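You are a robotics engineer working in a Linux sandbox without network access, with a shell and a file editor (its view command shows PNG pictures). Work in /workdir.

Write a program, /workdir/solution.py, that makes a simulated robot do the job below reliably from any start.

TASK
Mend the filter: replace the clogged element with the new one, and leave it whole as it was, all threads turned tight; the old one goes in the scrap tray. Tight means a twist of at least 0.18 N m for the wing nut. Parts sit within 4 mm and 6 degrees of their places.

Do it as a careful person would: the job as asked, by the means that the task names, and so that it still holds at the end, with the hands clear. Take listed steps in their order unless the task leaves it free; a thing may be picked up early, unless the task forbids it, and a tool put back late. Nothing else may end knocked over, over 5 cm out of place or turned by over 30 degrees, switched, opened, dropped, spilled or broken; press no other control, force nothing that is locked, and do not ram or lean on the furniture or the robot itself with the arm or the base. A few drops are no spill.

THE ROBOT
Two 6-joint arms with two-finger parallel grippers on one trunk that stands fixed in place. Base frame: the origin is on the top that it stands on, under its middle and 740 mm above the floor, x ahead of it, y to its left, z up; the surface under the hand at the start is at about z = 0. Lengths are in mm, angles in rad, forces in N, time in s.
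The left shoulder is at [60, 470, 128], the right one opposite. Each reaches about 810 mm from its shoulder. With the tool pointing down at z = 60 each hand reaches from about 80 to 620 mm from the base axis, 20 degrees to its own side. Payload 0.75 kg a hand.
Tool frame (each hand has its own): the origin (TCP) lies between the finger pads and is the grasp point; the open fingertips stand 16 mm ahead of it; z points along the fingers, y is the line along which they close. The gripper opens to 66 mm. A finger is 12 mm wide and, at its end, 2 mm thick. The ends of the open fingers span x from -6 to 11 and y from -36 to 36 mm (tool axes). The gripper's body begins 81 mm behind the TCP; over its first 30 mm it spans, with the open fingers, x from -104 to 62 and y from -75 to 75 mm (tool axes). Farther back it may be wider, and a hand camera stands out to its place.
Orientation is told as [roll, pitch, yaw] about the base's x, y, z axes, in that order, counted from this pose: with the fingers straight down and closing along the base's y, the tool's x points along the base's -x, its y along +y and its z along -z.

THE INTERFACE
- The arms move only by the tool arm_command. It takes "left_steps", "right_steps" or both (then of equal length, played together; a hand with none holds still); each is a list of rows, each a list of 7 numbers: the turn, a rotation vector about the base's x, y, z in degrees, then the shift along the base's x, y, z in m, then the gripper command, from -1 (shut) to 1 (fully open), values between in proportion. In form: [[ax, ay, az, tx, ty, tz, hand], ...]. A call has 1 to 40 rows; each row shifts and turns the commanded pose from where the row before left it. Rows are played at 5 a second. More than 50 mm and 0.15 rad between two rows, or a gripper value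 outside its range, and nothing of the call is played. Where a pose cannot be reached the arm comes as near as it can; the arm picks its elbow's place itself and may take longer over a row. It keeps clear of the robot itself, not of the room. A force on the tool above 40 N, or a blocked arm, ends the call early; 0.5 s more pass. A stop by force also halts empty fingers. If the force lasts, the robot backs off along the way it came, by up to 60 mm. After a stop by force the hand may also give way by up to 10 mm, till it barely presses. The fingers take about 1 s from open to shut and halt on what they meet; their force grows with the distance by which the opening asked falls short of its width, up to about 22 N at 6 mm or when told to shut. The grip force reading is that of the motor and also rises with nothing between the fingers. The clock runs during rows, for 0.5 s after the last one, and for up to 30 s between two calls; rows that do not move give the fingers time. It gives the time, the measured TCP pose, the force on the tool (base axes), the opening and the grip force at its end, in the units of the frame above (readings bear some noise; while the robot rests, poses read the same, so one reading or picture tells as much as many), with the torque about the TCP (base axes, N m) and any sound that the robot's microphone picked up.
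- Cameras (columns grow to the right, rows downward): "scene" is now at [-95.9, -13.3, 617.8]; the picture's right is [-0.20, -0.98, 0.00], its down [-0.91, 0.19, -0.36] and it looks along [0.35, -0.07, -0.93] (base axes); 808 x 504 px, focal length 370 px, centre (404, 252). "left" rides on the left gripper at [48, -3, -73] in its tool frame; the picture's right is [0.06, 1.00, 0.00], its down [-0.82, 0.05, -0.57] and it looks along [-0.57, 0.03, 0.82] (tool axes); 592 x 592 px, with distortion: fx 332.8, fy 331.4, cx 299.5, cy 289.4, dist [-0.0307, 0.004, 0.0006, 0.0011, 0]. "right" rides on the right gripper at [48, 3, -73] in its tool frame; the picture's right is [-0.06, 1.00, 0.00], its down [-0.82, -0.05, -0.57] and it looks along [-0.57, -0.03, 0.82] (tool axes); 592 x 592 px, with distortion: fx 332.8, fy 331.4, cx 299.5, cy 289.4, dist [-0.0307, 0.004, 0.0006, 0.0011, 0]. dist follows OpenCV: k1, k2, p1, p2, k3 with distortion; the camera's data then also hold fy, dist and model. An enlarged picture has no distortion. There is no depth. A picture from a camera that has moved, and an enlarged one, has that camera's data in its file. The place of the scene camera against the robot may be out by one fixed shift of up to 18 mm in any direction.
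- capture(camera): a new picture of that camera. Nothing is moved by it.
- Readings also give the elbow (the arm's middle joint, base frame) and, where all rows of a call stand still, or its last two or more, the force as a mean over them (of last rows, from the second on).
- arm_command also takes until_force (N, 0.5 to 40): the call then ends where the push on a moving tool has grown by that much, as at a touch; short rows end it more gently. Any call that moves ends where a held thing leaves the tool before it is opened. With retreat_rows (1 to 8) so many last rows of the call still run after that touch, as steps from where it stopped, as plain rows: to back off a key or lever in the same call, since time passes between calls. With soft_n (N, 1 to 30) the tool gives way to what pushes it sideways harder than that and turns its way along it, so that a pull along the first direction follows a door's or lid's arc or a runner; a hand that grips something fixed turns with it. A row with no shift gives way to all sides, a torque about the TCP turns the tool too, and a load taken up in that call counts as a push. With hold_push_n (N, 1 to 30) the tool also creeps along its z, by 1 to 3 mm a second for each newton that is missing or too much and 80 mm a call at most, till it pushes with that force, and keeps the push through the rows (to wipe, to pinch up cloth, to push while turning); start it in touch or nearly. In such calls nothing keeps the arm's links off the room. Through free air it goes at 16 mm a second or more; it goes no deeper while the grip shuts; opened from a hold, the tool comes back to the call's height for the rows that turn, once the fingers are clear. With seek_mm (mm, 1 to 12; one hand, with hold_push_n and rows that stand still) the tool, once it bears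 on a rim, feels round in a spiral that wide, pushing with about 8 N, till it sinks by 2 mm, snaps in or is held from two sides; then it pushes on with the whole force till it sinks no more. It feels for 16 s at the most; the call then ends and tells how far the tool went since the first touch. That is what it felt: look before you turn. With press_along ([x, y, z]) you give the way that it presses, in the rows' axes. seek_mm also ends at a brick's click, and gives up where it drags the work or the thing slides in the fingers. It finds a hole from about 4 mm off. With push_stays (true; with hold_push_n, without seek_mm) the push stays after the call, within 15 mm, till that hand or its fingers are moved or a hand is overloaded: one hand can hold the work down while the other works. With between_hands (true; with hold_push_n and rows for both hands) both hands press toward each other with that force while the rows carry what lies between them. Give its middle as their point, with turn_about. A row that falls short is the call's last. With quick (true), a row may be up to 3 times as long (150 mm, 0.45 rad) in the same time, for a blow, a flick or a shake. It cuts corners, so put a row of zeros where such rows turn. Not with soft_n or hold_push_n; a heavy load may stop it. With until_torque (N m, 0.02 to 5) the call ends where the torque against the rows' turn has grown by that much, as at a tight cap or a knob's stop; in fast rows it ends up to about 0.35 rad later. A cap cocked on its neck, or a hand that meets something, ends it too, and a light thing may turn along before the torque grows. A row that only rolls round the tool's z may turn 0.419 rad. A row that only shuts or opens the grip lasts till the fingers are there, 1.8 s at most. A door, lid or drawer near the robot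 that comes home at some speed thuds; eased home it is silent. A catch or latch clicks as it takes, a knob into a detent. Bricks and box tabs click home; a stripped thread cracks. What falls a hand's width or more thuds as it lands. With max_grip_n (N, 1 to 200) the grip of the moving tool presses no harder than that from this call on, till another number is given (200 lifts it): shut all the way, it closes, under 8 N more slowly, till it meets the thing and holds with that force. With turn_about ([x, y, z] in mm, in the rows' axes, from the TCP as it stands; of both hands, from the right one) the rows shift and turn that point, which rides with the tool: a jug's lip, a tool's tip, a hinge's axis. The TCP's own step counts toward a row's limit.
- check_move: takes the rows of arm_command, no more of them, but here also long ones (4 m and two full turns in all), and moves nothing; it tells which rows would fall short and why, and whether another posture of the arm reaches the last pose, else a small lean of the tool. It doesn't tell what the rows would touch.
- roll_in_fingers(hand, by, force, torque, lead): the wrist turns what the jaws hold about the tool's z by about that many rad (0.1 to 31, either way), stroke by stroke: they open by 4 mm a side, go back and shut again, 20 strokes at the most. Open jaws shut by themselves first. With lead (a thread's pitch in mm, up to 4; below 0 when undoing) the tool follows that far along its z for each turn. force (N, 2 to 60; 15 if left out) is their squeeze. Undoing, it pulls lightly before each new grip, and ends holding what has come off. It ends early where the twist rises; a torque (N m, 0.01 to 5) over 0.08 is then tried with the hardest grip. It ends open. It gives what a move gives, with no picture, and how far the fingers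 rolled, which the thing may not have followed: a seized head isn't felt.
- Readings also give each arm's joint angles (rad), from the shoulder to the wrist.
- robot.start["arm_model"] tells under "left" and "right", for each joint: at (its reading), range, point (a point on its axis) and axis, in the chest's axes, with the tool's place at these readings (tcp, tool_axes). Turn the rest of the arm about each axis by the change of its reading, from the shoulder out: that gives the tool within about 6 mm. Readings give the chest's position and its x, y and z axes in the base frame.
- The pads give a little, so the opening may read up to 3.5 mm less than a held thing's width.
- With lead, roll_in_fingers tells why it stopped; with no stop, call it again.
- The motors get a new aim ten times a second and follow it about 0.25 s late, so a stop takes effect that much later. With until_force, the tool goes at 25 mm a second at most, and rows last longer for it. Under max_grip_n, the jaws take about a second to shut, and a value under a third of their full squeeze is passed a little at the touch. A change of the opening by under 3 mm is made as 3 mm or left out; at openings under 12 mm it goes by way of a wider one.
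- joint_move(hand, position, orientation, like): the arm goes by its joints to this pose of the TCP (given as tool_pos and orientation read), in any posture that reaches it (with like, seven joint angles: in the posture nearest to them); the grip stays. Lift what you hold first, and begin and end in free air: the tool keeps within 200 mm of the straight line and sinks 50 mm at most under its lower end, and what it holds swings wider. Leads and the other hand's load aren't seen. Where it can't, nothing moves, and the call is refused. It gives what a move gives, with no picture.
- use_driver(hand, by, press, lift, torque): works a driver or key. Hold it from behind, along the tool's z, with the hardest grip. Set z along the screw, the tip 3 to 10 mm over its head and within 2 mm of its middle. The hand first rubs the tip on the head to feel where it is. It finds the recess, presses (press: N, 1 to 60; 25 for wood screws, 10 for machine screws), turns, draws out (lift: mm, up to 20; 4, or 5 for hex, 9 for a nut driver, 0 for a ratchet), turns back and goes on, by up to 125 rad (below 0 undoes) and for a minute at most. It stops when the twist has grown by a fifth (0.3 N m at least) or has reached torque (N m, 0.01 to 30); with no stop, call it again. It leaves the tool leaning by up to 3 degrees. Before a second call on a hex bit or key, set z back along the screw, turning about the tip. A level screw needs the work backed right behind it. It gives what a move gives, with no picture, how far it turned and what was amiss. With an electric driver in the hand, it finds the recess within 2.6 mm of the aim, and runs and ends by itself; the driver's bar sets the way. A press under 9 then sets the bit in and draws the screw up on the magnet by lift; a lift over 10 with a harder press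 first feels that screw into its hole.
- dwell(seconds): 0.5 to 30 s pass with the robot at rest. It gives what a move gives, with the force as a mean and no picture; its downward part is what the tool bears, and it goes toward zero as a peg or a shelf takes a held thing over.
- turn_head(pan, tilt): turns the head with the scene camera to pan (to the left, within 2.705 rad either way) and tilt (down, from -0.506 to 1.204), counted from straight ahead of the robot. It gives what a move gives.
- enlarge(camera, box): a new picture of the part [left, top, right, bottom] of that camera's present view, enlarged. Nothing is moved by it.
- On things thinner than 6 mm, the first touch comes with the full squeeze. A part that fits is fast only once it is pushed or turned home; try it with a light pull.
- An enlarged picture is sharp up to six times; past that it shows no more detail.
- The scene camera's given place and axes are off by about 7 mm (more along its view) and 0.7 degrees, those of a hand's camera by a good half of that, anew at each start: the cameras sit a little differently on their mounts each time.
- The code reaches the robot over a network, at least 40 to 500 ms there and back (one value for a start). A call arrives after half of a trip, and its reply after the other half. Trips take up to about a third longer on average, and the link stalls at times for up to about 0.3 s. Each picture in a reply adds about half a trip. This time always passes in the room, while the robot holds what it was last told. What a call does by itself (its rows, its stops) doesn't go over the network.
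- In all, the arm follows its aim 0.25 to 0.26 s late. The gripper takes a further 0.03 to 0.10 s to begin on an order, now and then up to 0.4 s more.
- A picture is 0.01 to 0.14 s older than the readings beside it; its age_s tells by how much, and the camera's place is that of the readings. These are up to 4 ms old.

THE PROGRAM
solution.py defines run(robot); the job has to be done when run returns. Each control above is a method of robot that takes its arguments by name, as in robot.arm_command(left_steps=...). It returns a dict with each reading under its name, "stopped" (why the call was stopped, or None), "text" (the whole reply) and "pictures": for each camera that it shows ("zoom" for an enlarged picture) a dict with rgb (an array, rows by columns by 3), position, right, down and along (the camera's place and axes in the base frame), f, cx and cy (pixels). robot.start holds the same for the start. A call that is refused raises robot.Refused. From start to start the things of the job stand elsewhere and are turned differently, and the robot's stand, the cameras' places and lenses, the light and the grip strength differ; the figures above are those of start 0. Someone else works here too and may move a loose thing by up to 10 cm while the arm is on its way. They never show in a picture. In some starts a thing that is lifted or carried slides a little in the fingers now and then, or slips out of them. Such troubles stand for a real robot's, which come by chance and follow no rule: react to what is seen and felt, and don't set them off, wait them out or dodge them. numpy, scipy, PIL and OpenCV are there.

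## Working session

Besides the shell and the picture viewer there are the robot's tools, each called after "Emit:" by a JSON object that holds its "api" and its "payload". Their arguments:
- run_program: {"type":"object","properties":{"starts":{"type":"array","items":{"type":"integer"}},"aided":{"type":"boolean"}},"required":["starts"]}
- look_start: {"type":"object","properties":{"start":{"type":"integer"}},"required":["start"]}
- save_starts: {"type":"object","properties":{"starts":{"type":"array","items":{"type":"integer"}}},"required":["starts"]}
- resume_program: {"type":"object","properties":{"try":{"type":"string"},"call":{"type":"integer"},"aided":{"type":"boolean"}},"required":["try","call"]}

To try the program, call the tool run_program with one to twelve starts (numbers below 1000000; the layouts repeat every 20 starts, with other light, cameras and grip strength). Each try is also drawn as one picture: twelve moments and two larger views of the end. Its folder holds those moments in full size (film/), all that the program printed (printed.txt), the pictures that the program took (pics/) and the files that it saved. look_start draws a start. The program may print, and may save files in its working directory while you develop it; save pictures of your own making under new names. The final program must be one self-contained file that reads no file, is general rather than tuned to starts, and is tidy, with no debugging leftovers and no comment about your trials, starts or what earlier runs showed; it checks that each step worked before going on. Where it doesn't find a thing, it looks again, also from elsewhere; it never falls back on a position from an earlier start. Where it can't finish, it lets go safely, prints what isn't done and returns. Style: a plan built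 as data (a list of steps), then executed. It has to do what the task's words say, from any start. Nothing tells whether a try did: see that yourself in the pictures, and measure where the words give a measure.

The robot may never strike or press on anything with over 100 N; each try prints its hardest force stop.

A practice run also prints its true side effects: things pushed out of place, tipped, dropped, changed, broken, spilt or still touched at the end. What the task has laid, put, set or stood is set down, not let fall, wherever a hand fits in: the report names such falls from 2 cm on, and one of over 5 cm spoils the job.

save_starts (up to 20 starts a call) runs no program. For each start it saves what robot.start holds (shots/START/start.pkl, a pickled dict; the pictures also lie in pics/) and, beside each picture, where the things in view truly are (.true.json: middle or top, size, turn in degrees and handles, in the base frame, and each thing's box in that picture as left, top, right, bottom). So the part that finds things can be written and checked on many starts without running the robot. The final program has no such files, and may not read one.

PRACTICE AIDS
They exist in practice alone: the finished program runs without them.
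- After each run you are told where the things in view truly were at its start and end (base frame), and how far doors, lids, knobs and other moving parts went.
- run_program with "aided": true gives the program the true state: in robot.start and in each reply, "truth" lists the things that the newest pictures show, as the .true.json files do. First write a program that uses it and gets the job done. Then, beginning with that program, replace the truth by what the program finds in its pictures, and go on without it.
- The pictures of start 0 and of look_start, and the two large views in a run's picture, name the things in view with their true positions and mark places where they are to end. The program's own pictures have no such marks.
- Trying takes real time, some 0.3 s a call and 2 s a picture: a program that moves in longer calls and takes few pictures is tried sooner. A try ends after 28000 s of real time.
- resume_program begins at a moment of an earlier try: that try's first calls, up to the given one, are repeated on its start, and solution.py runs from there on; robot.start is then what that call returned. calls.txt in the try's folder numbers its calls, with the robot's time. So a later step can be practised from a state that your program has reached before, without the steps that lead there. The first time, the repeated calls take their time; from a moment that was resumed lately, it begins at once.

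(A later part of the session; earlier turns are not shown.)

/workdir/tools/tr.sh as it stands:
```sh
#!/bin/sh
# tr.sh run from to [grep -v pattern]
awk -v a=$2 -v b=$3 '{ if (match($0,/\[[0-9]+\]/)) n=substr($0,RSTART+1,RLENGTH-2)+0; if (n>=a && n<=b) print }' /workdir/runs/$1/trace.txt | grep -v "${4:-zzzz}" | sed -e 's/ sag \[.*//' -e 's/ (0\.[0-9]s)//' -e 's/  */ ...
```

Emit:
{"api": "run_program", "payload": {"starts": [32,44,45,46,47,48,49,50,51,52,53,54], "aided": true}}

```text
start 32: the program ran to its end; ended at 927 s after 480 calls; force stops 0; side effects: none; picture: runs/024_start32/film.png
truly, at the start (base frame, mm): new element middle [46.0, -91.0, 33.0], turned -7.0 degrees; filter cover middle [200.0, 0.0, 110.0], turned -90.0 degrees; wing nut middle [200.0, 0.0, 156.0], turned -90.0 degrees; scrap tray top [200.0, 270.0, 4.0], turned -90.0 degrees; scrap tray middle [200.0, 270.0, 15.0], turned -90.0 degrees; fuel filter box middle [520.0, -455.0, 45.0], turned -93.0 degrees; fuel filter box middle [510.0, -550.0, 45.0], turned -85.0 degrees; diesel filter leaflet middle [429.0, -109.0, 133.0], turned -81.0 degrees
truly, at the end (base frame, mm): filter cover middle [200.0, 0.0, 110.0], turned -90.0 degrees; wing nut middle [200.0, 0.0, 156.0], turned -97.0 degrees; clogged element middle [199.0, 271.0, 37.0], turned -79.0 degrees; scrap tray top [200.0, 270.0, 4.0], turned -90.0 degrees; scrap tray middle [200.0, 270.0, 15.0], turned -90.0 degrees; spray can middle [510.0, 560.0, 100.0], turned -90.0 degrees; fuel filter box middle [520.0, -455.0, 45.0], turned -93.0 degrees
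[475] ! twist_home True M 0.48 friction 0.11
[480] Done: the filter is mended.
[480] END calls 480 sim 926.6 real 770 cpu 30

start 44: the program ran to its end; ended at 779 s after 483 calls; force stops 0; side effects: none; picture: runs/024_start44/film.png
truly, at the start (base frame, mm): new element middle [105.0, -48.0, 33.0], turned 96.0 degrees; filter cover middle [250.0, 0.0, 110.0], turned -90.0 degrees; wing nut middle [250.0, 0.0, 156.0], turned -90.0 degrees; scrap tray top [250.0, 270.0, 4.0], turned -90.0 degrees; scrap tray middle [250.0, 270.0, 15.0], turned -90.0 degrees; fuel filter box middle [570.0, -455.0, 45.0], turned -93.0 degrees; fuel filter box middle [560.0, -550.0, 45.0], turned -85.0 degrees; diesel filter leaflet middle [468.0, -83.0, 133.0], turned -102.0 degrees
truly, at the end (base frame, mm): filter cover middle [250.0, 0.0, 110.0], turned -91.0 degrees; wing nut middle [250.0, 0.0, 156.0], turned -89.0 degrees; clogged element middle [251.0, 270.0, 37.0], turned -76.0 degrees; scrap tray top [250.0, 270.0, 4.0], turned -90.0 degrees; scrap tray middle [250.0, 270.0, 15.0], turned -90.0 degrees
[478] ! twist_home True M 0.51 friction 0.11
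[483] Done: the filter is mended.
[483] END calls 483 sim 779.2 real 679 cpu 29

start 45: the program ran to its end; ended at 1412 s after 1045 calls; force stops 0; side effects: none; picture: runs/024_start45/film.png
truly, at the start (base frame, mm): new element middle [166.0, -89.0, 33.0], turned -88.0 degrees; filter cover middle [250.0, 0.0, 110.0], turned -90.0 degrees; wing nut middle [250.0, 0.0, 156.0], turned -90.0 degrees; scrap tray top [250.0, 270.0, 4.0], turned -90.0 degrees; scrap tray middle [250.0, 270.0, 15.0], turned -90.0 degrees; diesel filter leaflet middle [415.0, -36.0, 133.0], turned -88.0 degrees; fuel filter box middle [570.0, -455.0, 45.0], turned -93.0 degrees; fuel filter box middle [560.0, -550.0, 45.0], turned -85.0 degrees
truly, at the end (base frame, mm): filter cover middle [250.0, 0.0, 110.0], turned -81.0 degrees; wing nut middle [250.0, 0.0, 156.0], turned 77.0 degrees; clogged element middle [252.0, 270.0, 37.0], turned -63.0 degrees; scrap tray top [250.0, 270.0, 4.0], turned -90.0 degrees; scrap tray middle [250.0, 270.0, 15.0], turned -90.0 degrees
[353]   the wing nut has slipped out of the fingers
[447]   the wing nut has slipped out of the fingers
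[489] ! way_out wing nut [261.9 107.4   8. ] None None
[489]   the wing nut is out of reach
[526] ! way_out wing nut [261.8 107.3   8. ] None None
[526]   the wing nut is out of reach
[564] ! way_out wing nut [262.2 107.4   8. ] None None
[564]   the wing nut is out of reach
[602] ! way_out wing nut [262.1 107.4   8. ] None None
[602]   the wing nut is out of reach
[640] ! way_out wing nut [262.1 107.3   8. ] None None
[640]   the wing nut is out of reach
[678] ! way_out wing nut [262.  107.3   8. ] None None
[678]   the wing nut is out of reach
[716] ! way_out wing nut [261.8 107.3   8. ] None None
[716]   the wing nut is out of reach
[816] ! way_out wing nut [271.2 118.4   8. ] ('left', array([277.5,  94.7,  24.3]), 28, -75) [-19.4  72.4   0. ]
[1040] ! twist_home True M 0.5 friction 0.12
[1045] Done: the filter is mended.
[1045] END calls 1045 sim 1411.5 real 1391 cpu 227

start 46: the program ran to its end; ended at 706 s after 469 calls; force stops 0; side effects: none; picture: runs/024_start46/film.png
truly, at the start (base frame, mm): new element middle [357.0, -138.0, 33.0], turned 122.0 degrees; filter cover middle [250.0, 50.0, 110.0], turned -90.0 degrees; wing nut middle [250.0, 50.0, 156.0], turned -90.0 degrees; scrap tray top [250.0, 320.0, 4.0], turned -90.0 degrees; scrap tray middle [250.0, 320.0, 15.0], turned -90.0 degrees; diesel filter leaflet middle [514.0, 73.0, 133.0], turned -89.0 degrees; fuel filter box middle [560.0, -500.0, 45.0], turned -85.0 degrees; fuel filter box middle [570.0, -405.0, 45.0], turned -93.0 degrees
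truly, at the end (base frame, mm): new element middle [251.0, 50.0, 73.0], turned 149.0 degrees; filter cover middle [251.0, 50.0, 110.0], turned -75.0 degrees; wing nut middle [250.0, 50.0, 156.0], turned -87.0 degrees; clogged element middle [250.0, 321.0, 37.0], turned -60.0 degrees; scrap tray top [250.0, 320.0, 4.0], turned -90.0 degrees; scrap tray middle [250.0, 320.0, 15.0], turned -90.0 degrees
[464] ! twist_home True M 0.5 friction 0.11
[469] Done: the filter is mended.
[469] END calls 469 sim 706.4 real 636 cpu 30

start 47: the program ran to its end; ended at 825 s after 508 calls; force stops 0; side effects: none; picture: runs/024_start47/film.png
truly, at the start (base frame, mm): new element middle [81.0, -256.0, 33.0], turned 36.0 degrees; filter cover middle [200.0, 0.0, 110.0], turned -90.0 degrees; wing nut middle [200.0, 0.0, 156.0], turned -90.0 degrees; scrap tray top [200.0, 270.0, 4.0], turned -90.0 degrees; diesel filter leaflet middle [390.0, -93.0, 133.0], turned -79.0 degrees; scrap tray middle [200.0, 270.0, 15.0], turned -90.0 degrees
truly, at the end (base frame, mm): filter cover middle [200.0, 0.0, 110.0], turned -90.0 degrees; wing nut middle [200.0, 0.0, 156.0], turned 46.0 degrees; clogged element middle [203.0, 270.0, 37.0], turned -75.0 degrees; scrap tray top [200.0, 270.0, 4.0], turned -90.0 degrees; scrap tray middle [200.0, 270.0, 15.0], turned -90.0 degrees; spray can middle [510.0, 560.0, 100.0], turned -90.0 degrees; fuel filter box middle [520.0, -455.0, 45.0], turned -93.0 degrees; fuel filter box middle [510.0, -550.0, 45.0], turned -85.0 degrees
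[503] ! twist_home True M 0.54 friction 0.12
[508] Done: the filter is mended.
[508] END calls 508 sim 825.3 real 725 cpu 30

start 48: the program ran to its end; ended at 709 s after 472 calls; force stops 0; side effects: none; picture: runs/024_start48/film.png
truly, at the start (base frame, mm): new element middle [324.0, -44.0, 33.0], turned 72.0 degrees; filter cover middle [300.0, 100.0, 110.0], turned -90.0 degrees; wing nut middle [300.0, 100.0, 156.0], turned -90.0 degrees; scrap tray top [300.0, 370.0, 4.0], turned -90.0 degrees; scrap tray middle [300.0, 370.0, 15.0], turned -90.0 degrees; fuel filter box middle [610.0, -450.0, 45.0], turned -85.0 degrees; fuel filter box middle [620.0, -355.0, 45.0], turned -93.0 degrees; diesel filter leaflet middle [536.0, 14.0, 133.0], turned -98.0 degrees
truly, at the end (base frame, mm): filter cover middle [299.0, 100.0, 110.0], turned -90.0 degrees; wing nut middle [300.0, 100.0, 156.0], turned -73.0 degrees; clogged element middle [299.0, 367.0, 37.0], turned -45.0 degrees; scrap tray top [300.0, 370.0, 4.0], turned -90.0 degrees; scrap tray middle [300.0, 370.0, 15.0], turned -90.0 degrees
[467] ! twist_home True M 0.49 friction 0.12
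[472] Done: the filter is mended.
[472] END calls 472 sim 708.8 real 640 cpu 28

start 49: the program ran to its end; ended at 885 s after 500 calls; force stops 0; side effects: none; picture: runs/024_start49/film.png
truly, at the start (base frame, mm): new element middle [343.0, -67.0, 33.0], turned 56.0 degrees; filter cover middle [250.0, 0.0, 110.0], turned -90.0 degrees; wing nut middle [250.0, 0.0, 156.0], turned -90.0 degrees; scrap tray top [250.0, 270.0, 4.0], turned -90.0 degrees; scrap tray middle [250.0, 270.0, 15.0], turned -90.0 degrees; diesel filter leaflet middle [500.0, -21.0, 133.0], turned -89.0 degrees
truly, at the end (base frame, mm): new element middle [250.0, 1.0, 73.0], turned 117.0 degrees; filter cover middle [250.0, 1.0, 110.0], turned -75.0 degrees; wing nut middle [250.0, 0.0, 156.0], turned -134.0 degrees; clogged element middle [250.0, 269.0, 37.0], turned -61.0 degrees; scrap tray top [250.0, 270.0, 4.0], turned -90.0 degrees; scrap tray middle [250.0, 270.0, 15.0], turned -90.0 degrees
[304]   the cover is not where it was
[495] ! twist_home True M 0.48 friction 0.10
[500] Done: the filter is mended.
[500] END calls 500 sim 885.3 real 746 cpu 33

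start 50: the program ran to its end; ended at 899 s after 477 calls; force stops 0; side effects: none; picture: runs/024_start50/film.png
truly, at the start (base frame, mm): new element middle [274.0, -215.0, 33.0], turned 24.0 degrees; filter cover middle [250.0, -50.0, 110.0], turned -90.0 degrees; wing nut middle [250.0, -50.0, 156.0], turned -90.0 degrees; scrap tray top [250.0, 220.0, 4.0], turned -90.0 degrees; diesel filter leaflet middle [464.0, 16.0, 133.0], turned -86.0 degrees; scrap tray middle [250.0, 220.0, 15.0], turned -90.0 degrees
truly, at the end (base frame, mm): new element middle [249.0, -50.0, 73.0], turned 40.0 degrees; filter cover middle [250.0, -50.0, 110.0], turned -90.0 degrees; wing nut middle [250.0, -50.0, 156.0], turned -118.0 degrees; clogged element middle [255.0, 219.0, 37.0], turned -74.0 degrees; scrap tray top [250.0, 220.0, 4.0], turned -90.0 degrees; scrap tray middle [250.0, 220.0, 15.0], turned -90.0 degrees; spray can middle [560.0, 510.0, 100.0], turned -90.0 degrees
[219]   the new element is not where it was
[472] ! twist_home True M 0.5 friction 0.13
[477] Done: the filter is mended.
[477] END calls 477 sim 898.7 real 744 cpu 32

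start 51: the program ran to its end; ended at 776 s after 518 calls; force stops 0; side effects: none; picture: runs/024_start51/film.png
truly, at the start (base frame, mm): new element middle [105.0, -238.0, 33.0], turned 90.0 degrees; filter cover middle [200.0, 0.0, 110.0], turned -90.0 degrees; wing nut middle [200.0, 0.0, 156.0], turned -90.0 degrees; scrap tray top [200.0, 270.0, 4.0], turned -90.0 degrees; diesel filter leaflet middle [454.0, -115.0, 133.0], turned -92.0 degrees; scrap tray middle [200.0, 270.0, 15.0], turned -90.0 degrees
truly, at the end (base frame, mm): filter cover middle [200.0, 1.0, 110.0], turned -94.0 degrees; wing nut middle [200.0, 0.0, 156.0], turned -100.0 degrees; clogged element middle [201.0, 270.0, 37.0], turned -78.0 degrees; scrap tray top [200.0, 270.0, 4.0], turned -90.0 degrees; scrap tray middle [200.0, 270.0, 15.0], turned -90.0 degrees; spray can middle [510.0, 560.0, 100.0], turned -90.0 degrees; fuel filter box middle [520.0, -455.0, 45.0], turned -93.0 degrees
[513] ! twist_home True M 0.55 friction 0.12
[518] Done: the filter is mended.
[518] END calls 518 sim 776.3 real 678 cpu 30

start 52: the program ran to its end; ended at 1047 s after 542 calls; force stops 0; side effects: none; picture: runs/024_start52/film.png
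truly, at the start (base frame, mm): new element middle [46.0, -91.0, 33.0], turned -7.0 degrees; filter cover middle [200.0, 0.0, 110.0], turned -90.0 degrees; wing nut middle [200.0, 0.0, 156.0], turned -90.0 degrees; scrap tray top [200.0, 270.0, 4.0], turned -90.0 degrees; scrap tray middle [200.0, 270.0, 15.0], turned -90.0 degrees; fuel filter box middle [520.0, -455.0, 45.0], turned -93.0 degrees; fuel filter box middle [510.0, -550.0, 45.0], turned -85.0 degrees; diesel filter leaflet middle [429.0, -109.0, 133.0], turned -81.0 degrees
truly, at the end (base frame, mm): filter cover middle [201.0, 0.0, 110.0], turned -91.0 degrees; wing nut middle [200.0, 0.0, 156.0], turned -118.0 degrees; clogged element middle [201.0, 271.0, 37.0], turned -75.0 degrees; scrap tray top [200.0, 270.0, 4.0], turned -90.0 degrees; scrap tray middle [200.0, 270.0, 15.0], turned -90.0 degrees; spray can middle [510.0, 560.0, 100.0], turned -90.0 degrees; fuel filter box middle [520.0, -455.0, 45.0], turned -93.0 degrees; fuel filter box middle [510.0, -550.0, 45.0], turned -85.0 degrees
[137]   the wing nut has slipped out of the fingers
[353] ! way_out wing nut [ 306.6 -147.6   12. ] ('right', array([ 308.2, -117.4,   23.9]), 14, 165) [-19.4 -72.4   0. ]
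[371] ! way_out wing nut [ 306.6 -147.7   12. ] ('right', array([ 308.2, -117.6,   23.9]), 14, 165) [-19.4 -72.4   0. ]
[537] ! twist_home True M 0.55 friction 0.13
[542] Done: the filter is mended.
[542] END calls 542 sim 1046.9 real 849 cpu 36

start 53: the program ran to its end; ended at 730 s after 484 calls; force stops 0; side effects: none; picture: runs/024_start53/film.png
truly, at the start (base frame, mm): new element middle [160.0, -169.0, 33.0], turned -84.0 degrees; filter cover middle [300.0, -100.0, 110.0], turned -90.0 degrees; wing nut middle [300.0, -100.0, 156.0], turned -90.0 degrees; scrap tray top [300.0, 170.0, 4.0], turned -90.0 degrees; diesel filter leaflet middle [524.0, -84.0, 133.0], turned -101.0 degrees; spray can middle [610.0, 460.0, 100.0], turned -90.0 degrees; scrap tray middle [300.0, 170.0, 15.0], turned -90.0 degrees
truly, at the end (base frame, mm): filter cover middle [301.0, -100.0, 110.0], turned -75.0 degrees; wing nut middle [300.0, -100.0, 156.0], turned 32.0 degrees; clogged element middle [301.0, 167.0, 37.0], turned -29.0 degrees; scrap tray top [300.0, 170.0, 4.0], turned -90.0 degrees; scrap tray middle [300.0, 170.0, 15.0], turned -90.0 degrees
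[16]   the filter is not seen from the hand
[479] ! twist_home True M 0.49 friction 0.10
[484] Done: the filter is mended.
[484] END calls 484 sim 730.4 real 638 cpu 33

start 54: the program ran to its end; ended at 883 s after 499 calls; force stops 0; side effects: none; picture: runs/024_start54/film.png
truly, at the start (base frame, mm): new element middle [266.0, -226.0, 33.0], turned 0.0 degrees; filter cover middle [350.0, -50.0, 110.0], turned -90.0 degrees; wing nut middle [350.0, -50.0, 156.0], turned -90.0 degrees; scrap tray top [350.0, 220.0, 4.0], turned -90.0 degrees; scrap tray middle [350.0, 220.0, 15.0], turned -90.0 degrees; diesel filter leaflet middle [593.0, 45.0, 133.0], turned -87.0 degrees
truly, at the end (base frame, mm): filter cover middle [351.0, -49.0, 110.0], turned -90.0 degrees; wing nut middle [350.0, -50.0, 156.0], turned 48.0 degrees; clogged element middle [351.0, 218.0, 37.0], turned -60.0 degrees; scrap tray top [350.0, 220.0, 4.0], turned -90.0 degrees; scrap tray middle [350.0, 220.0, 15.0], turned -90.0 degrees
[494] ! twist_home True M 0.49 friction 0.12
[499] Done: the filter is mended.
[499] END calls 499 sim 882.6 real 738 cpu 32
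```

```bash
cd /workdir && W=230 sh tools/tr.sh 024_start45 344 356 ; echo ...; W=200 sh tools/tr.sh 024_start45 356 492 'search_\|see_load\|pin share' | cut -c1-190 | head -120
```

```text
 [344] 501s settle miss [ 0.9 -0.6 2.1] l at [81. 98.2 51.6] yaw -75 J6 0.13 o 66.0 F [ 0.5 -1.3 2.7] M [0.12, -0.05, 0.07] off [-18. 13.2 -4.1]
 [345] 501s sight wing nut share 0.84 moved [ 0.5 -1.3 -2. ] at [80.5 97.5 -2. ] tilt [0.6 0.1] yaw 15 TRUE[345] [99.0, 80.0] z[0.0, 24.0] yaw103.0 tilt0
 [349] 506s ease_to True miss [ 0.4 -1.2 -0. ] l at [81.1 96.3 18.5] yaw -75 J6 0.12 o 66.0 F [ 0.7 -1.6 2.9] M [0.08, -0.02, -0.11] off [-18. 13.2 -2.1]
 [350] 508s settle miss [-0.1 -0.4 1.1] l at [80.6 97.1 19.6] yaw -75 J6 0.12 o 66.0 F [ 0.9 -6.4 -1.8] M [-0.08, -0.08, -0.05] off [-18. 13.2 -2.1]
 [351] 508s sight wing nut share 0.85 moved [-0. -0.2 -0.1] at [80.7 97.2 -0.1] tilt [-0.1 0.3] yaw 15 TRUE[351] [99.0, 80.0] z[0.0, 24.0] yaw103.0 tilt0
 [351] 508s settle miss [-0. -0.2 1.2] l at [80.6 97.1 19.7] yaw -75 J6 0.12 o 66.0 F [ 0.9 -6.4 -1.8] M [-0.08, -0.08, -0.05] off [-18. 13.2 -2. ]
 [352] 510s opening l at [81. 96.9 20.5] yaw -74 J6 0.13 o 16.6 F [ 0.6 -5.8 -0.3] M [0.07, -0.03, -0.07] off [-18. 13.2 -2. ]
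 [353] STOP row 6 (left hand): the held thing left the tool; the commanded pose is now the measured one | [] [98.8, 83.2, 54.3] [-0.4, 1.4, -0.3] [-0.08, -0.02, 0.0]
 the wing nut has slipped out of the fingers
 [354] 513s opening l at [80.7 95.4 52.2] yaw -74 J6 0.14 o 12.0 F [ 0.1 -2.5 1.2] M [0.1, 0.03, 0.04] off [-18. 13.2 -2. ]
...
 [357] 518s opening l at [81.2 95. 95.8] yaw -74 J6 0.15 o 65.5 F [ 0.9 -0.1 -1.6] M [-0.11, 0.05, -0.01] off [-18. 13.2 -2. ]
 [358] 524s cross miss [-1.9 -0.5 1.1] l at [190.1 445. 349.1] yaw -45 J6 -0.56 o 65.5 F [-1.6 -1.1 -5.5] M [0.0, -0.09, 0.09] off [-18. 13.2 -2. ]
 [396] 563s cross miss [ 1.9 1.2 -3.2] l at [210.6 78.3 286.8] yaw -69 J6 -0.02 o 65.5 F [-3.9 8.8 -6. ] M [-0.03, -0.1, 0.05] off [-18. 13.2 -2. ]
 [405] 573s cross miss [ 0.7 -0.7 4.5] l at [209.4 76.4 294.5] yaw 6 J6 1.29 o 65.5 F [ 4.7 -7.2 2.7] M [0.11, -0.05, -0.07] off [-18. 13.2 -2. ]
 [414] 584s cross miss [ 0.2 -0.6 -3.6] l at [208.9 76.5 286.4] yaw 80 J6 2.59 o 65.5 F [ 1.6 -0.2 2.2] M [-0.03, 0.05, -0.07] off [-18. 13.2 -2. ]
 [422] 598s cross miss [-1.6 1.9 2.5] l at [207.1 79. 292.5] yaw -144 J6 -1.32 o 65.5 F [-2.2 5. -4.7] M [-0.05, -0.07, 0.07] off [-18. 13.2 -2. ]
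 [427] 604s cross miss [ 0.6 -2. -2.9] l at [209.3 75.1 287.1] yaw 142 J6 -2.61 o 65.5 F [-1.2 0.8 1.7] M [0.03, -0.04, 0.11] off [-18. 13.2 -2. ]
 route wing nut [54.4 99.7 13.8] tilt 119 yaw 160 None ('left', -44, 160)
 [433] 611s cross miss [-1.6 -1.9 1.3] l at [ 28.2 106.8 78. ] yaw 160 J6 -1.04 o 65.5 F [-0.2 -1.3 3.2] M [0.11, -0.02, 0.0] off [-18. 13.2 -2. ]
 [434] 611s sight wing nut share 0.65 moved [ 9.5 5.5 -2.5] at [ 64.5 105.5 10.4] tilt 114 yaw 162 TRUE[434] [68.0, 83.0] z[-5.0, 21.0] yaw70.0 tilt119
 [434] 611s sight wing nut share 0.19 moved [12.5 -0.4 9. ] at [ 57.6 103.6 9.1] tilt [-2.3 -3.3] yaw 106 TRUE[434] [68.0, 83.0] z[-5.0, 21.0] yaw70.0 tilt119
 [434] 611s sight wing nut share 0.49 moved [10.3 5.3 -6.5] at [ 66.2 104.9 2.1] tilt 88 yaw 162 TRUE[434] [68.0, 83.0] z[-5.0, 21.0] yaw70.0 tilt119
 [434] 611s sight wing nut share 0.66 moved [ 9.5 5.5 -2.4] at [ 64.5 105.5 10.5] tilt 114 yaw 162 TRUE[434] [68.0, 83.0] z[-5.0, 21.0] yaw70.0 tilt119
 [435] 614s settle miss [-1.3 -0.8 0.5] l at [ 37.3 113.1 48.2] yaw 162 J6 -0.95 o 65.5 F [-1. -1.2 3.2] M [0.13, -0.04, 0.06] off [-18. 13.2 -2. ]
 [436] 614s sight wing nut share 0.63 moved [ 1.7 -0.8 -2.7] at [ 65.5 104.9 10.3] tilt 115 yaw 162 TRUE[436] [68.0, 83.0] z[-5.0, 21.0] yaw70.0 tilt119
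 [437] 615s opening l at [ 37.7 113.4 47.3] yaw 162 J6 -0.95 o 59.5 F [-1.2 -0.2 1.9] M [0.02, -0.03, 0.1] off [-18. 13.2 -2. ]
 [441] 620s ease_to True miss [ 0.5 -0.1 0.5] l at [ 40.2 113.3 19.2] yaw 162 J6 -0.87 o 59.5 F [-0.7 -1.6 3.4] M [0.08, -0.02, 0.02] off [-18. 13.2 -2. ]
 [441] 620s settle miss [ 0.5 -0.1 0.5] l at [ 40.2 113.3 19.2] yaw 162 J6 -0.87 o 59.5 F [-0.7 -1.6 3.4] M [0.08, -0.02, 0.02] off [-18. 13.2 -2. ]
 [442] 620s sight wing nut share 0.60 moved [ 1.3 -0.8 -3. ] at [ 66.1 104.5 10.4] tilt 117 yaw 162 TRUE[442] [68.0, 83.0] z[-5.0, 21.0] yaw70.0 tilt119
 [442] 620s settle miss [-0.1 0.5 0.5] l at [ 40.2 113.3 19.2] yaw 162 J6 -0.87 o 59.5 F [-0.7 -1.6 3.4] M [0.08, -0.02, 0.02] off [-18. 13.2 -2. ]
 [444] 624s opening l at [ 39.9 113.3 15.1] yaw 161 J6 -0.86 o 13.7 F [ 1.6 -1.1 1.8] M [0.03, 0.11, -0.03] off [-18. 13.2 -2. ]
 landing {'onward': True} (array([100., 40., 0.]), 54, -60)
 [447] STOP row 16 (left hand): the held thing left the tool; the commanded pose is now the measured one | ['heard: thud'] [111.0, 97.6, 134.7] [0.3, 1.8, -0.6] [-0.03, 0.01, -0.03]
 the wing nut has slipped out of the fingers
 [448] 632s opening l at [ 92.3 110.1 132.9] yaw -135 J6 0.17 o 12.0 F [-1.1 -1.3 0. ] M [-0.04, -0.02, 0.08] off [-18. 13.2 -2. ]
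 [451] 636s opening l at [ 72.3 129.1 166.1] yaw -135 J6 0.11 o 65.5 F [-1.1 -1.5 -1.9] M [-0.07, -0.01, -0.02] off [-18. 13.2 -2. ]
 [452] 642s cross miss [-1.7 1.9 -0.1] l at [190.3 447.4 347.9] yaw -45 J6 -0.56 o 65.5 F [-3.2 -1.1 -4.6] M [0.02, -0.1, 0.09] off [-18. 13.2 -2. ]
 route wing nut [263.7 97. 13.8] tilt 119 yaw 100 None None
 route wing nut [263.7 97. 13.8] tilt 119 yaw 100 None None
! way_out wing nut [261.9 107.4 8. ] None None
 the wing nut is out of reach
```

```bash
cd /workdir && W=230 sh tools/tr.sh 024_start52 130 139 ; echo ...; W=220 sh tools/tr.sh 024_start52 338 392 'search_\|see_load\|pin share' | head -70; echo; W=220 sh tools/tr.sh 024_start53 1 22
```

```text
 [130] 234s pin share 0.88 moved [ 0.1 0.1 -0.3] at [185.9 -10.2 -0.3] tilt [-0. -0.] yaw -0 
 [130] 234s sight wing nut share 0.60 moved [-0.1 -0.2 -0.3] at [185.8 -10.5 150.9] tilt [-0.9 0.3] yaw -9 TRUE[130] [200.0, 0.0] z[152.0, 175.0] yaw82.0 tilt0
 [130] 234s settle miss [-0.1 0.1 1. ] r at [185.6 -10.2 170.4] yaw -99 J6 2.97 o 65.9 F [-0.4 -1.4 -1.3] M [0.06, -0.07, 0.07] off [-14.5 -15.6 -0.8]
 [131] 237s opening r at [185.5 -10.6 170.7] yaw -100 J6 2.97 o 16.6 F [-0.5 -4.5 0. ] M [0.07, 0.02, 0.04] off [-14.5 -15.6 -0.8]
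 [134] 242s ease_to True miss [-0.2 0. -2. ] r at [185.2 -10.5 180. ] yaw -100 J6 2.97 o 16.6 F [ -2.2 -10.1 -4. ] M [0.14, 0.02, -0.04] off [-14.5 -15.6 -0.8]
 [136] 243s see_load wing nut share 0.69 moved [-1.3 0. 0.2] at [-1. 0.1 20.3] tilt [-0.1 -0.5] yaw -91 TRUE[136] [200.0, -1.0] z[170.0, 193.0] yaw82.0 tilt0
 [136] 243s see_load wing nut share 0.73 moved [-1.6 0. 0.6] at [-1.2 0.2 20.7] tilt [-0.7 -1. ] yaw -91 TRUE[136] [200.0, -1.0] z[170.0, 193.0] yaw82.0 tilt0
 landing {'onward': True} (array([ 180., -180., 0.]), 0, 60)
 [137] STOP row 10 (right hand): the held thing left the tool; the commanded pose is now the measured one | ['heard: thud'] [198.5, -52.0, 202.4] [1.7, 2.4, 1.4] [-0.04, 0.03, 0.04]
 the wing nut has slipped out of the fingers
 [138] 249s opening r at [184.1 -68.2 201.3] yaw -45 J6 1.99 o 12.0 F [-0.3 0.8 -0.1] M [0.05, 0.05, 0.01] off [-14.5 -15.6 -0.8]
...
 [338] 620s settle miss [-1.5 -0.2 1. ] l at [184.7 -10.6 185.7] yaw -76 J6 0.08 o 33.4 F [-2. 8.6 -5.3] M [-0.05, -0.04, 0.04] load [184.4 -10.8 115. ] [-0.1 0.3] off [-9.4 -0.7 -2. ]
 [339] 620s pin share 0.92 moved [-0.6 0.4 0.3] at [184.9 -9.8 0.3] tilt [ 0.1 -0.1] yaw -0 
 [341] 623s settle miss [0.1 0. 0.7] l at [186.2 -10.4 185.4] yaw -76 J6 0.07 o 33.4 F [-2.7 9.5 -4.6] M [-0.11, 0.0, 0.06] load [185.6 -10.3 114.7] [0.1 0. ] off [-9.1 -0.9 -2.3]
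 [342] 623s pin share 0.94 moved [ 0.1 0.2 -0.1] at [185.8 -10. -0.1] tilt [ 0. -0.1] yaw -0 
 [350] 637s ease_to True miss [-0. -0.3 3. ] l at [186.1 -10.7 145.7] yaw -76 J6 0.08 o 33.4 F [-3.3 4.9 1.2] M [-0.02, -0.19, -0.09] load [185.7 -10.8 75. ] [-0. 0.2] off [-9.3 -1. -2.2]
 [351] 639s opening l at [186.6 -10.6 142.7] yaw -76 J6 0.08 o 65.9 F [-0.3 -2.1 2.1] M [0.07, 0.09, -0.06] load [186.2 -10.4 72. ] [-0.1 -0.1] off [-9.3 -1. -2.2]
 [353] 641s pin share 0.89 moved [-0.1 0.3 -0.6] at [185.9 -10.3 -0.6] tilt [-0.2 0.2] yaw -0 
 [353] 641s sight cover share 0.74 moved [ 0.6 -0.6 0.3] at [186.5 -10.9 76.3] tilt [-0.4 -0.1] yaw -3 TRUE[353] [201.0, 0.0] z[76.0, 144.0] yaw-91.0 tilt0
put the wing nut on
=== STEP 9 at call 353, t=640.8
 route wing nut [ 306.6 -147.6 0. ] tilt 0 yaw 39 [185.7 -10.3 144. ] None
 route wing nut [ 306.6 -147.6 0. ] tilt 0 yaw 39 None None
! way_out wing nut [ 306.6 -147.6 12. ] ('right', array([ 308.2, -117.4, 23.9]), 14, 165) [-19.4 -72.4 0. ]
 [354] 649s cross miss [-6.8 3.4 6.6] l at [194.8 434.2 355. ] yaw -45 J6 -0.43 o 65.9 F [ 0.2 -1.5 -2.9] M [0.03, -0.09, 0.08] off [-8.7 -1.7 -1.6]
 [355] 655s cross miss [-1.8 -0.4 -3.9] r at [ 306.4 -117.7 74.6] yaw 165 J6 -1.73 o 65.9 F [1.4 0.1 2.1] M [-0.07, 0.05, 0.03] off [-14. -14.4 -0.5]
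 [356] 655s sight wing nut share 0.88 moved [1.3 0. 3.3] at [ 307.6 -147.6 3.4] tilt [1.1 0.2] yaw 40 TRUE[356] [323.0, -139.0] z[0.0, 24.0] yaw-51.0 tilt0
 [357] 658s settle miss [-0.3 -1.6 -0.9] r at [ 308.6 -118.8 48.6] yaw 166 J6 -1.73 o 65.9 F [0.3 1.3 2.4] M [-0.07, 0.07, -0.04] off [-14. -14.4 -3.9]
 [358] 658s sight wing nut share 0.92 moved [ 0.1 0.1 -0.4] at [ 307.9 -147.5 -0.4] tilt [1.3 0.3] yaw 40 TRUE[358] [323.0, -139.0] z[0.0, 24.0] yaw-51.0 tilt0
 [359] 661s opening r at [ 308.6 -120.1 47.3] yaw 166 J6 -1.73 o 0.0 F [0.2 1.8 1.3] M [0.02, 0.03, 0.03] off [-14. -14.4 -3.4]
 [362] 666s ease_to True miss [0.3 0.6 1.4] r at [ 309.4 -116.5 25.4] yaw 167 J6 -1.71 o 0.0 F [-0.1 1.1 2.5] M [-0.12, -0.02, 0.07] off [-14. -14.4 -3.4]
 [362] 666s settle miss [0.3 0.6 1.4] r at [ 309.4 -116.5 25.4] yaw 167 J6 -1.71 o 0.0 F [-0.1 1.1 2.5] M [-0.12, -0.02, 0.07] off [-14. -14.4 -3.4]
 [364] 672s opening r at [ 290.1 -187.1 30.6] yaw 167 J6 -1.71 o 0.0 F [ 2.7 6. -2.1] M [-0.03, 0.07, -0.1] off [-14. -14.4 -3.4]
 [366] 676s opening r at [ 280.4 -183.3 72.9] yaw 167 J6 -1.75 o 65.9 F [-0.8 -0.7 -3.7] M [0.01, -0.04, 0.06] off [-14. -14.4 -3.4]
 [367] 683s cross miss [-3.3 -2.2 4.3] r at [ 193. -448.9 350.9] yaw 45 J6 -0.57 o 65.9 F [-1.4 0.2 -4.1] M [-0.06, -0.09, -0.03] off [-14. -14.4 -3.4]
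 route wing nut [ 306.6 -147.7 0. ] tilt 0 yaw 39 [185.7 -10.3 144. ] None
 route wing nut [ 306.6 -147.7 0. ] tilt 0 yaw 39 None None
! way_out wing nut [ 306.6 -147.7 12. ] ('right', array([ 308.2, -117.6, 23.9]), 14, 165) [-19.4 -72.4 0. ]
 [372] 694s cross miss [-2.9 0.5 -1.1] r at [ 305.3 -117. 77.4] yaw 165 J6 -1.74 o 65.9 F [0.8 1.3 2.3] M [-0.05, 0.08, 0.04] off [-14. -14.4 -3.4]
 [373] 694s sight wing nut share 0.92 moved [0.9 0. 0.7] at [ 307.3 -147.8 0.7] tilt [1.1 0.4] yaw 40 TRUE[373] [323.0, -139.0] z[0.0, 24.0] yaw-50.0 tilt0
 [374] 697s settle miss [ 0.5 0.3 -1.8] r at [ 309. -117.1 47.7] yaw 166 J6 -1.73 o 65.9 F [-0.4 1.1 2.5] M [-0.07, 0.1, 0.04] off [-14. -14.4 -4.1]
 [375] 697s sight wing nut share 0.88 moved [ 0.4 0.4 -0.6] at [ 307.8 -147.4 -0.6] tilt [1.4 0.3] yaw 40 TRUE[375] [323.0, -139.0] z[0.0, 24.0] yaw-50.0 tilt0
 [376] 700s opening r at [ 309.2 -117.6 47.1] yaw 166 J6 -1.73 o 0.0 F [0.1 2.3 2.8] M [-0.05, 0.09, -0.03] off [-14. -14.4 -3.5]
 [379] 705s ease_to True miss [ 0.5 -0.6 -0.6] r at [ 309.6 -117.7 23.3] yaw 166 J6 -1.71 o 0.0 F [-0.8 2. 3.4] M [-0.1, 0.08, 0.03] off [-14. -14.4 -3.5]
 [379] 705s settle miss [ 0.5 -0.6 -0.6] r at [ 309.6 -117.7 23.3] yaw 166 J6 -1.71 o 0.0 F [-0.8 2. 3.4] M [-0.1, 0.08, 0.03] off [-14. -14.4 -3.5]
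 [381] 711s opening r at [ 291.5 -188.2 27.5] yaw 167 J6 -1.71 o 0.0 F [ 1.8 5.4 -0.1] M [-0.02, 0.08, -0.11] off [-14. -14.4 -3.5]
 [383] 715s opening r at [ 283.3 -183.8 68.6] yaw 167 J6 -1.75 o 65.9 F [ 0.6 0.6 -3. ] M [-0.05, -0.02, -0.05] off [-14. -14.4 -3.5]
 [384] 722s cross miss [-2. -2. 4.4] r at [ 194.3 -448.7 350.9] yaw 45 J6 -0.58 o 65.9 F [-1.1 0.3 -4.7] M [-0.05, -0.06, 0.03] off [-14. -14.4 -3.5]
 route wing nut [ 297.1 -200.6 0. ] tilt 0 yaw 60 [185.7 -10.3 144. ] ('right', 0, 150)
 [389] 732s cross miss [-0.4 1.1 -2.5] r at [ 296.8 -199.5 76. ] yaw 150 J6 -1.80 o 65.9 F [0.9 1. 2.3] M [-0.05, 0.01, -0.04] off [-14. -14.4 -3.5]
 [390] 732s sight wing nut share 0.82 moved [ 2.2 -3.1 -1.9] at [ 299. -203.1 -1.9] tilt [ 1.8 -2.9] yaw 61 TRUE[390] [313.0, -192.0] z[0.0, 24.0] yaw-29.0 tilt0
 [391] 735s settle miss [ 0.5 -1.1 -0.8] r at [ 300.1 -205.1 48.7] yaw 151 J6 -1.82 o 65.9 F [0.7 1. 1.7] M [-0.02, 0.08, -0.11] off [-14. -14.4 -1.5]
 [392] 735s sight wing nut share 0.83 moved [-0. -0.3 0.9] at [ 299.5 -204.7 0.9] tilt [0.3 1.7] yaw 61 TRUE[392] [313.0, -192.0] z[0.0, 24.0] yaw-29.0 tilt0

 [2] 2s find_lens share 0.85 moved [ 1.7 -0.5 2.4] at [ 210.7 -432.2 356.7] tilt [0.7 0.5] yaw 46 
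 [4] 3s find_lens share 0.86 moved [4.2 1.5 3.2] at [214.2 435.1 357. ] tilt [ 0.3 -1.1] yaw -44 
look over the bench
=== STEP 1 at call 4, t=3.3
 [7] 5s search_table share 0.66 moved [ 8.5 -1.3 1.8] at [286.8 -75.3 1.8] tilt [ 0.2 -0.3] yaw 0 
 [10] 5s search_table share 1.00 moved [-25.3 8.2 -1.9] at [515.3 -58.8 -1.9] tilt [-0.1 -0.2] yaw -10 
 [12] 5s search_table share 0.76 moved [ 2.5 -2.5 -2.8] at [287.1 190.7 -2.8] tilt [ 0.3 -0.4] yaw 0 
 [14] 5s search_table new element share 0.90 moved [ 0.2 0.3 -3.6] at [ 151.9 -145.2 -3.6] tilt [-0.5 0.1] yaw 1 TRUE[14] [160.0, -169.0] z[0.0, 66.0] yaw-84.0 tilt0
 [14] 5s search_table new element share 0.17 moved [ 0.8 -0.1 -5.9] at [ 124. -128.3 21.5] tilt 90 yaw -31 TRUE[14] [160.0, -169.0] z[0.0, 66.0] yaw-84.0 tilt0
unscrew the wing nut
=== STEP 2 at call 14, t=4.8
 route wing nut [286.8 -75.3 144. ] tilt 0 yaw 0 None ('right', 0, 90)
 [15] 14s cross miss [ 0.7 -0.2 -1.2] r at [287.5 -75.5 226.8] yaw 90 J6 -0.53 o 65.9 F [-4.2 -7.6 -4.6] M [0.03, -0.06, -0.04] off [0. 0. 0.]
 [16] 14s pin share 0.24 moved [ 36.3 26.3 -13.3] at [336.2 -40.4 -11.5] tilt [-10.7 -7.1] yaw 2 
 the filter is not seen from the hand
 route wing nut [286.8 -75.3 144. ] tilt 0 yaw 0 None ('right', 0, -90)
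 [17] 22s cross miss [-1.9 -0.5 0.7] r at [284.9 -75.8 228.7] yaw -90 J6 2.62 o 65.9 F [ 1.5 1.4 -0.9] M [0.04, -0.08, 0.06] off [0. 0. 0.]
 [18] 22s pin share 0.89 moved [ 12.5 -31.9 2.3] at [ 296.8 -109.5 2.4] tilt [2. 1.8] yaw 4 
 [18] 22s sight wing nut share 0.61 moved [ 0. -0.8 -1.7] at [286.8 -76.1 142.3] tilt [ 0. -0.1] yaw -0 TRUE[18] [300.0, -100.0] z[144.0, 168.0] yaw-90.0 tilt0
 [19] 25s settle miss [ 1.4 -0.6 0.1] r at [288.2 -76. 191.9] yaw -90 J6 2.48 o 65.9 F [5.7 7.6 2.7] M [-0.09, -0.01, -0.07] off [-16.1 28.2 -2. ]
 [20] 25s pin share 0.89 moved [-0.1 -0.4 -0.3] at [286.8 -76. -0.3] tilt [-0.1 0.2] yaw 0 
 [20] 25s sight wing nut share 0.58 moved [-0.4 -0.8 0.1] at [286.4 -76.2 142.4] tilt [0.2 0.2] yaw 0 TRUE[20] [300.0, -100.0] z[144.0, 168.0] yaw-90.0 tilt0
```

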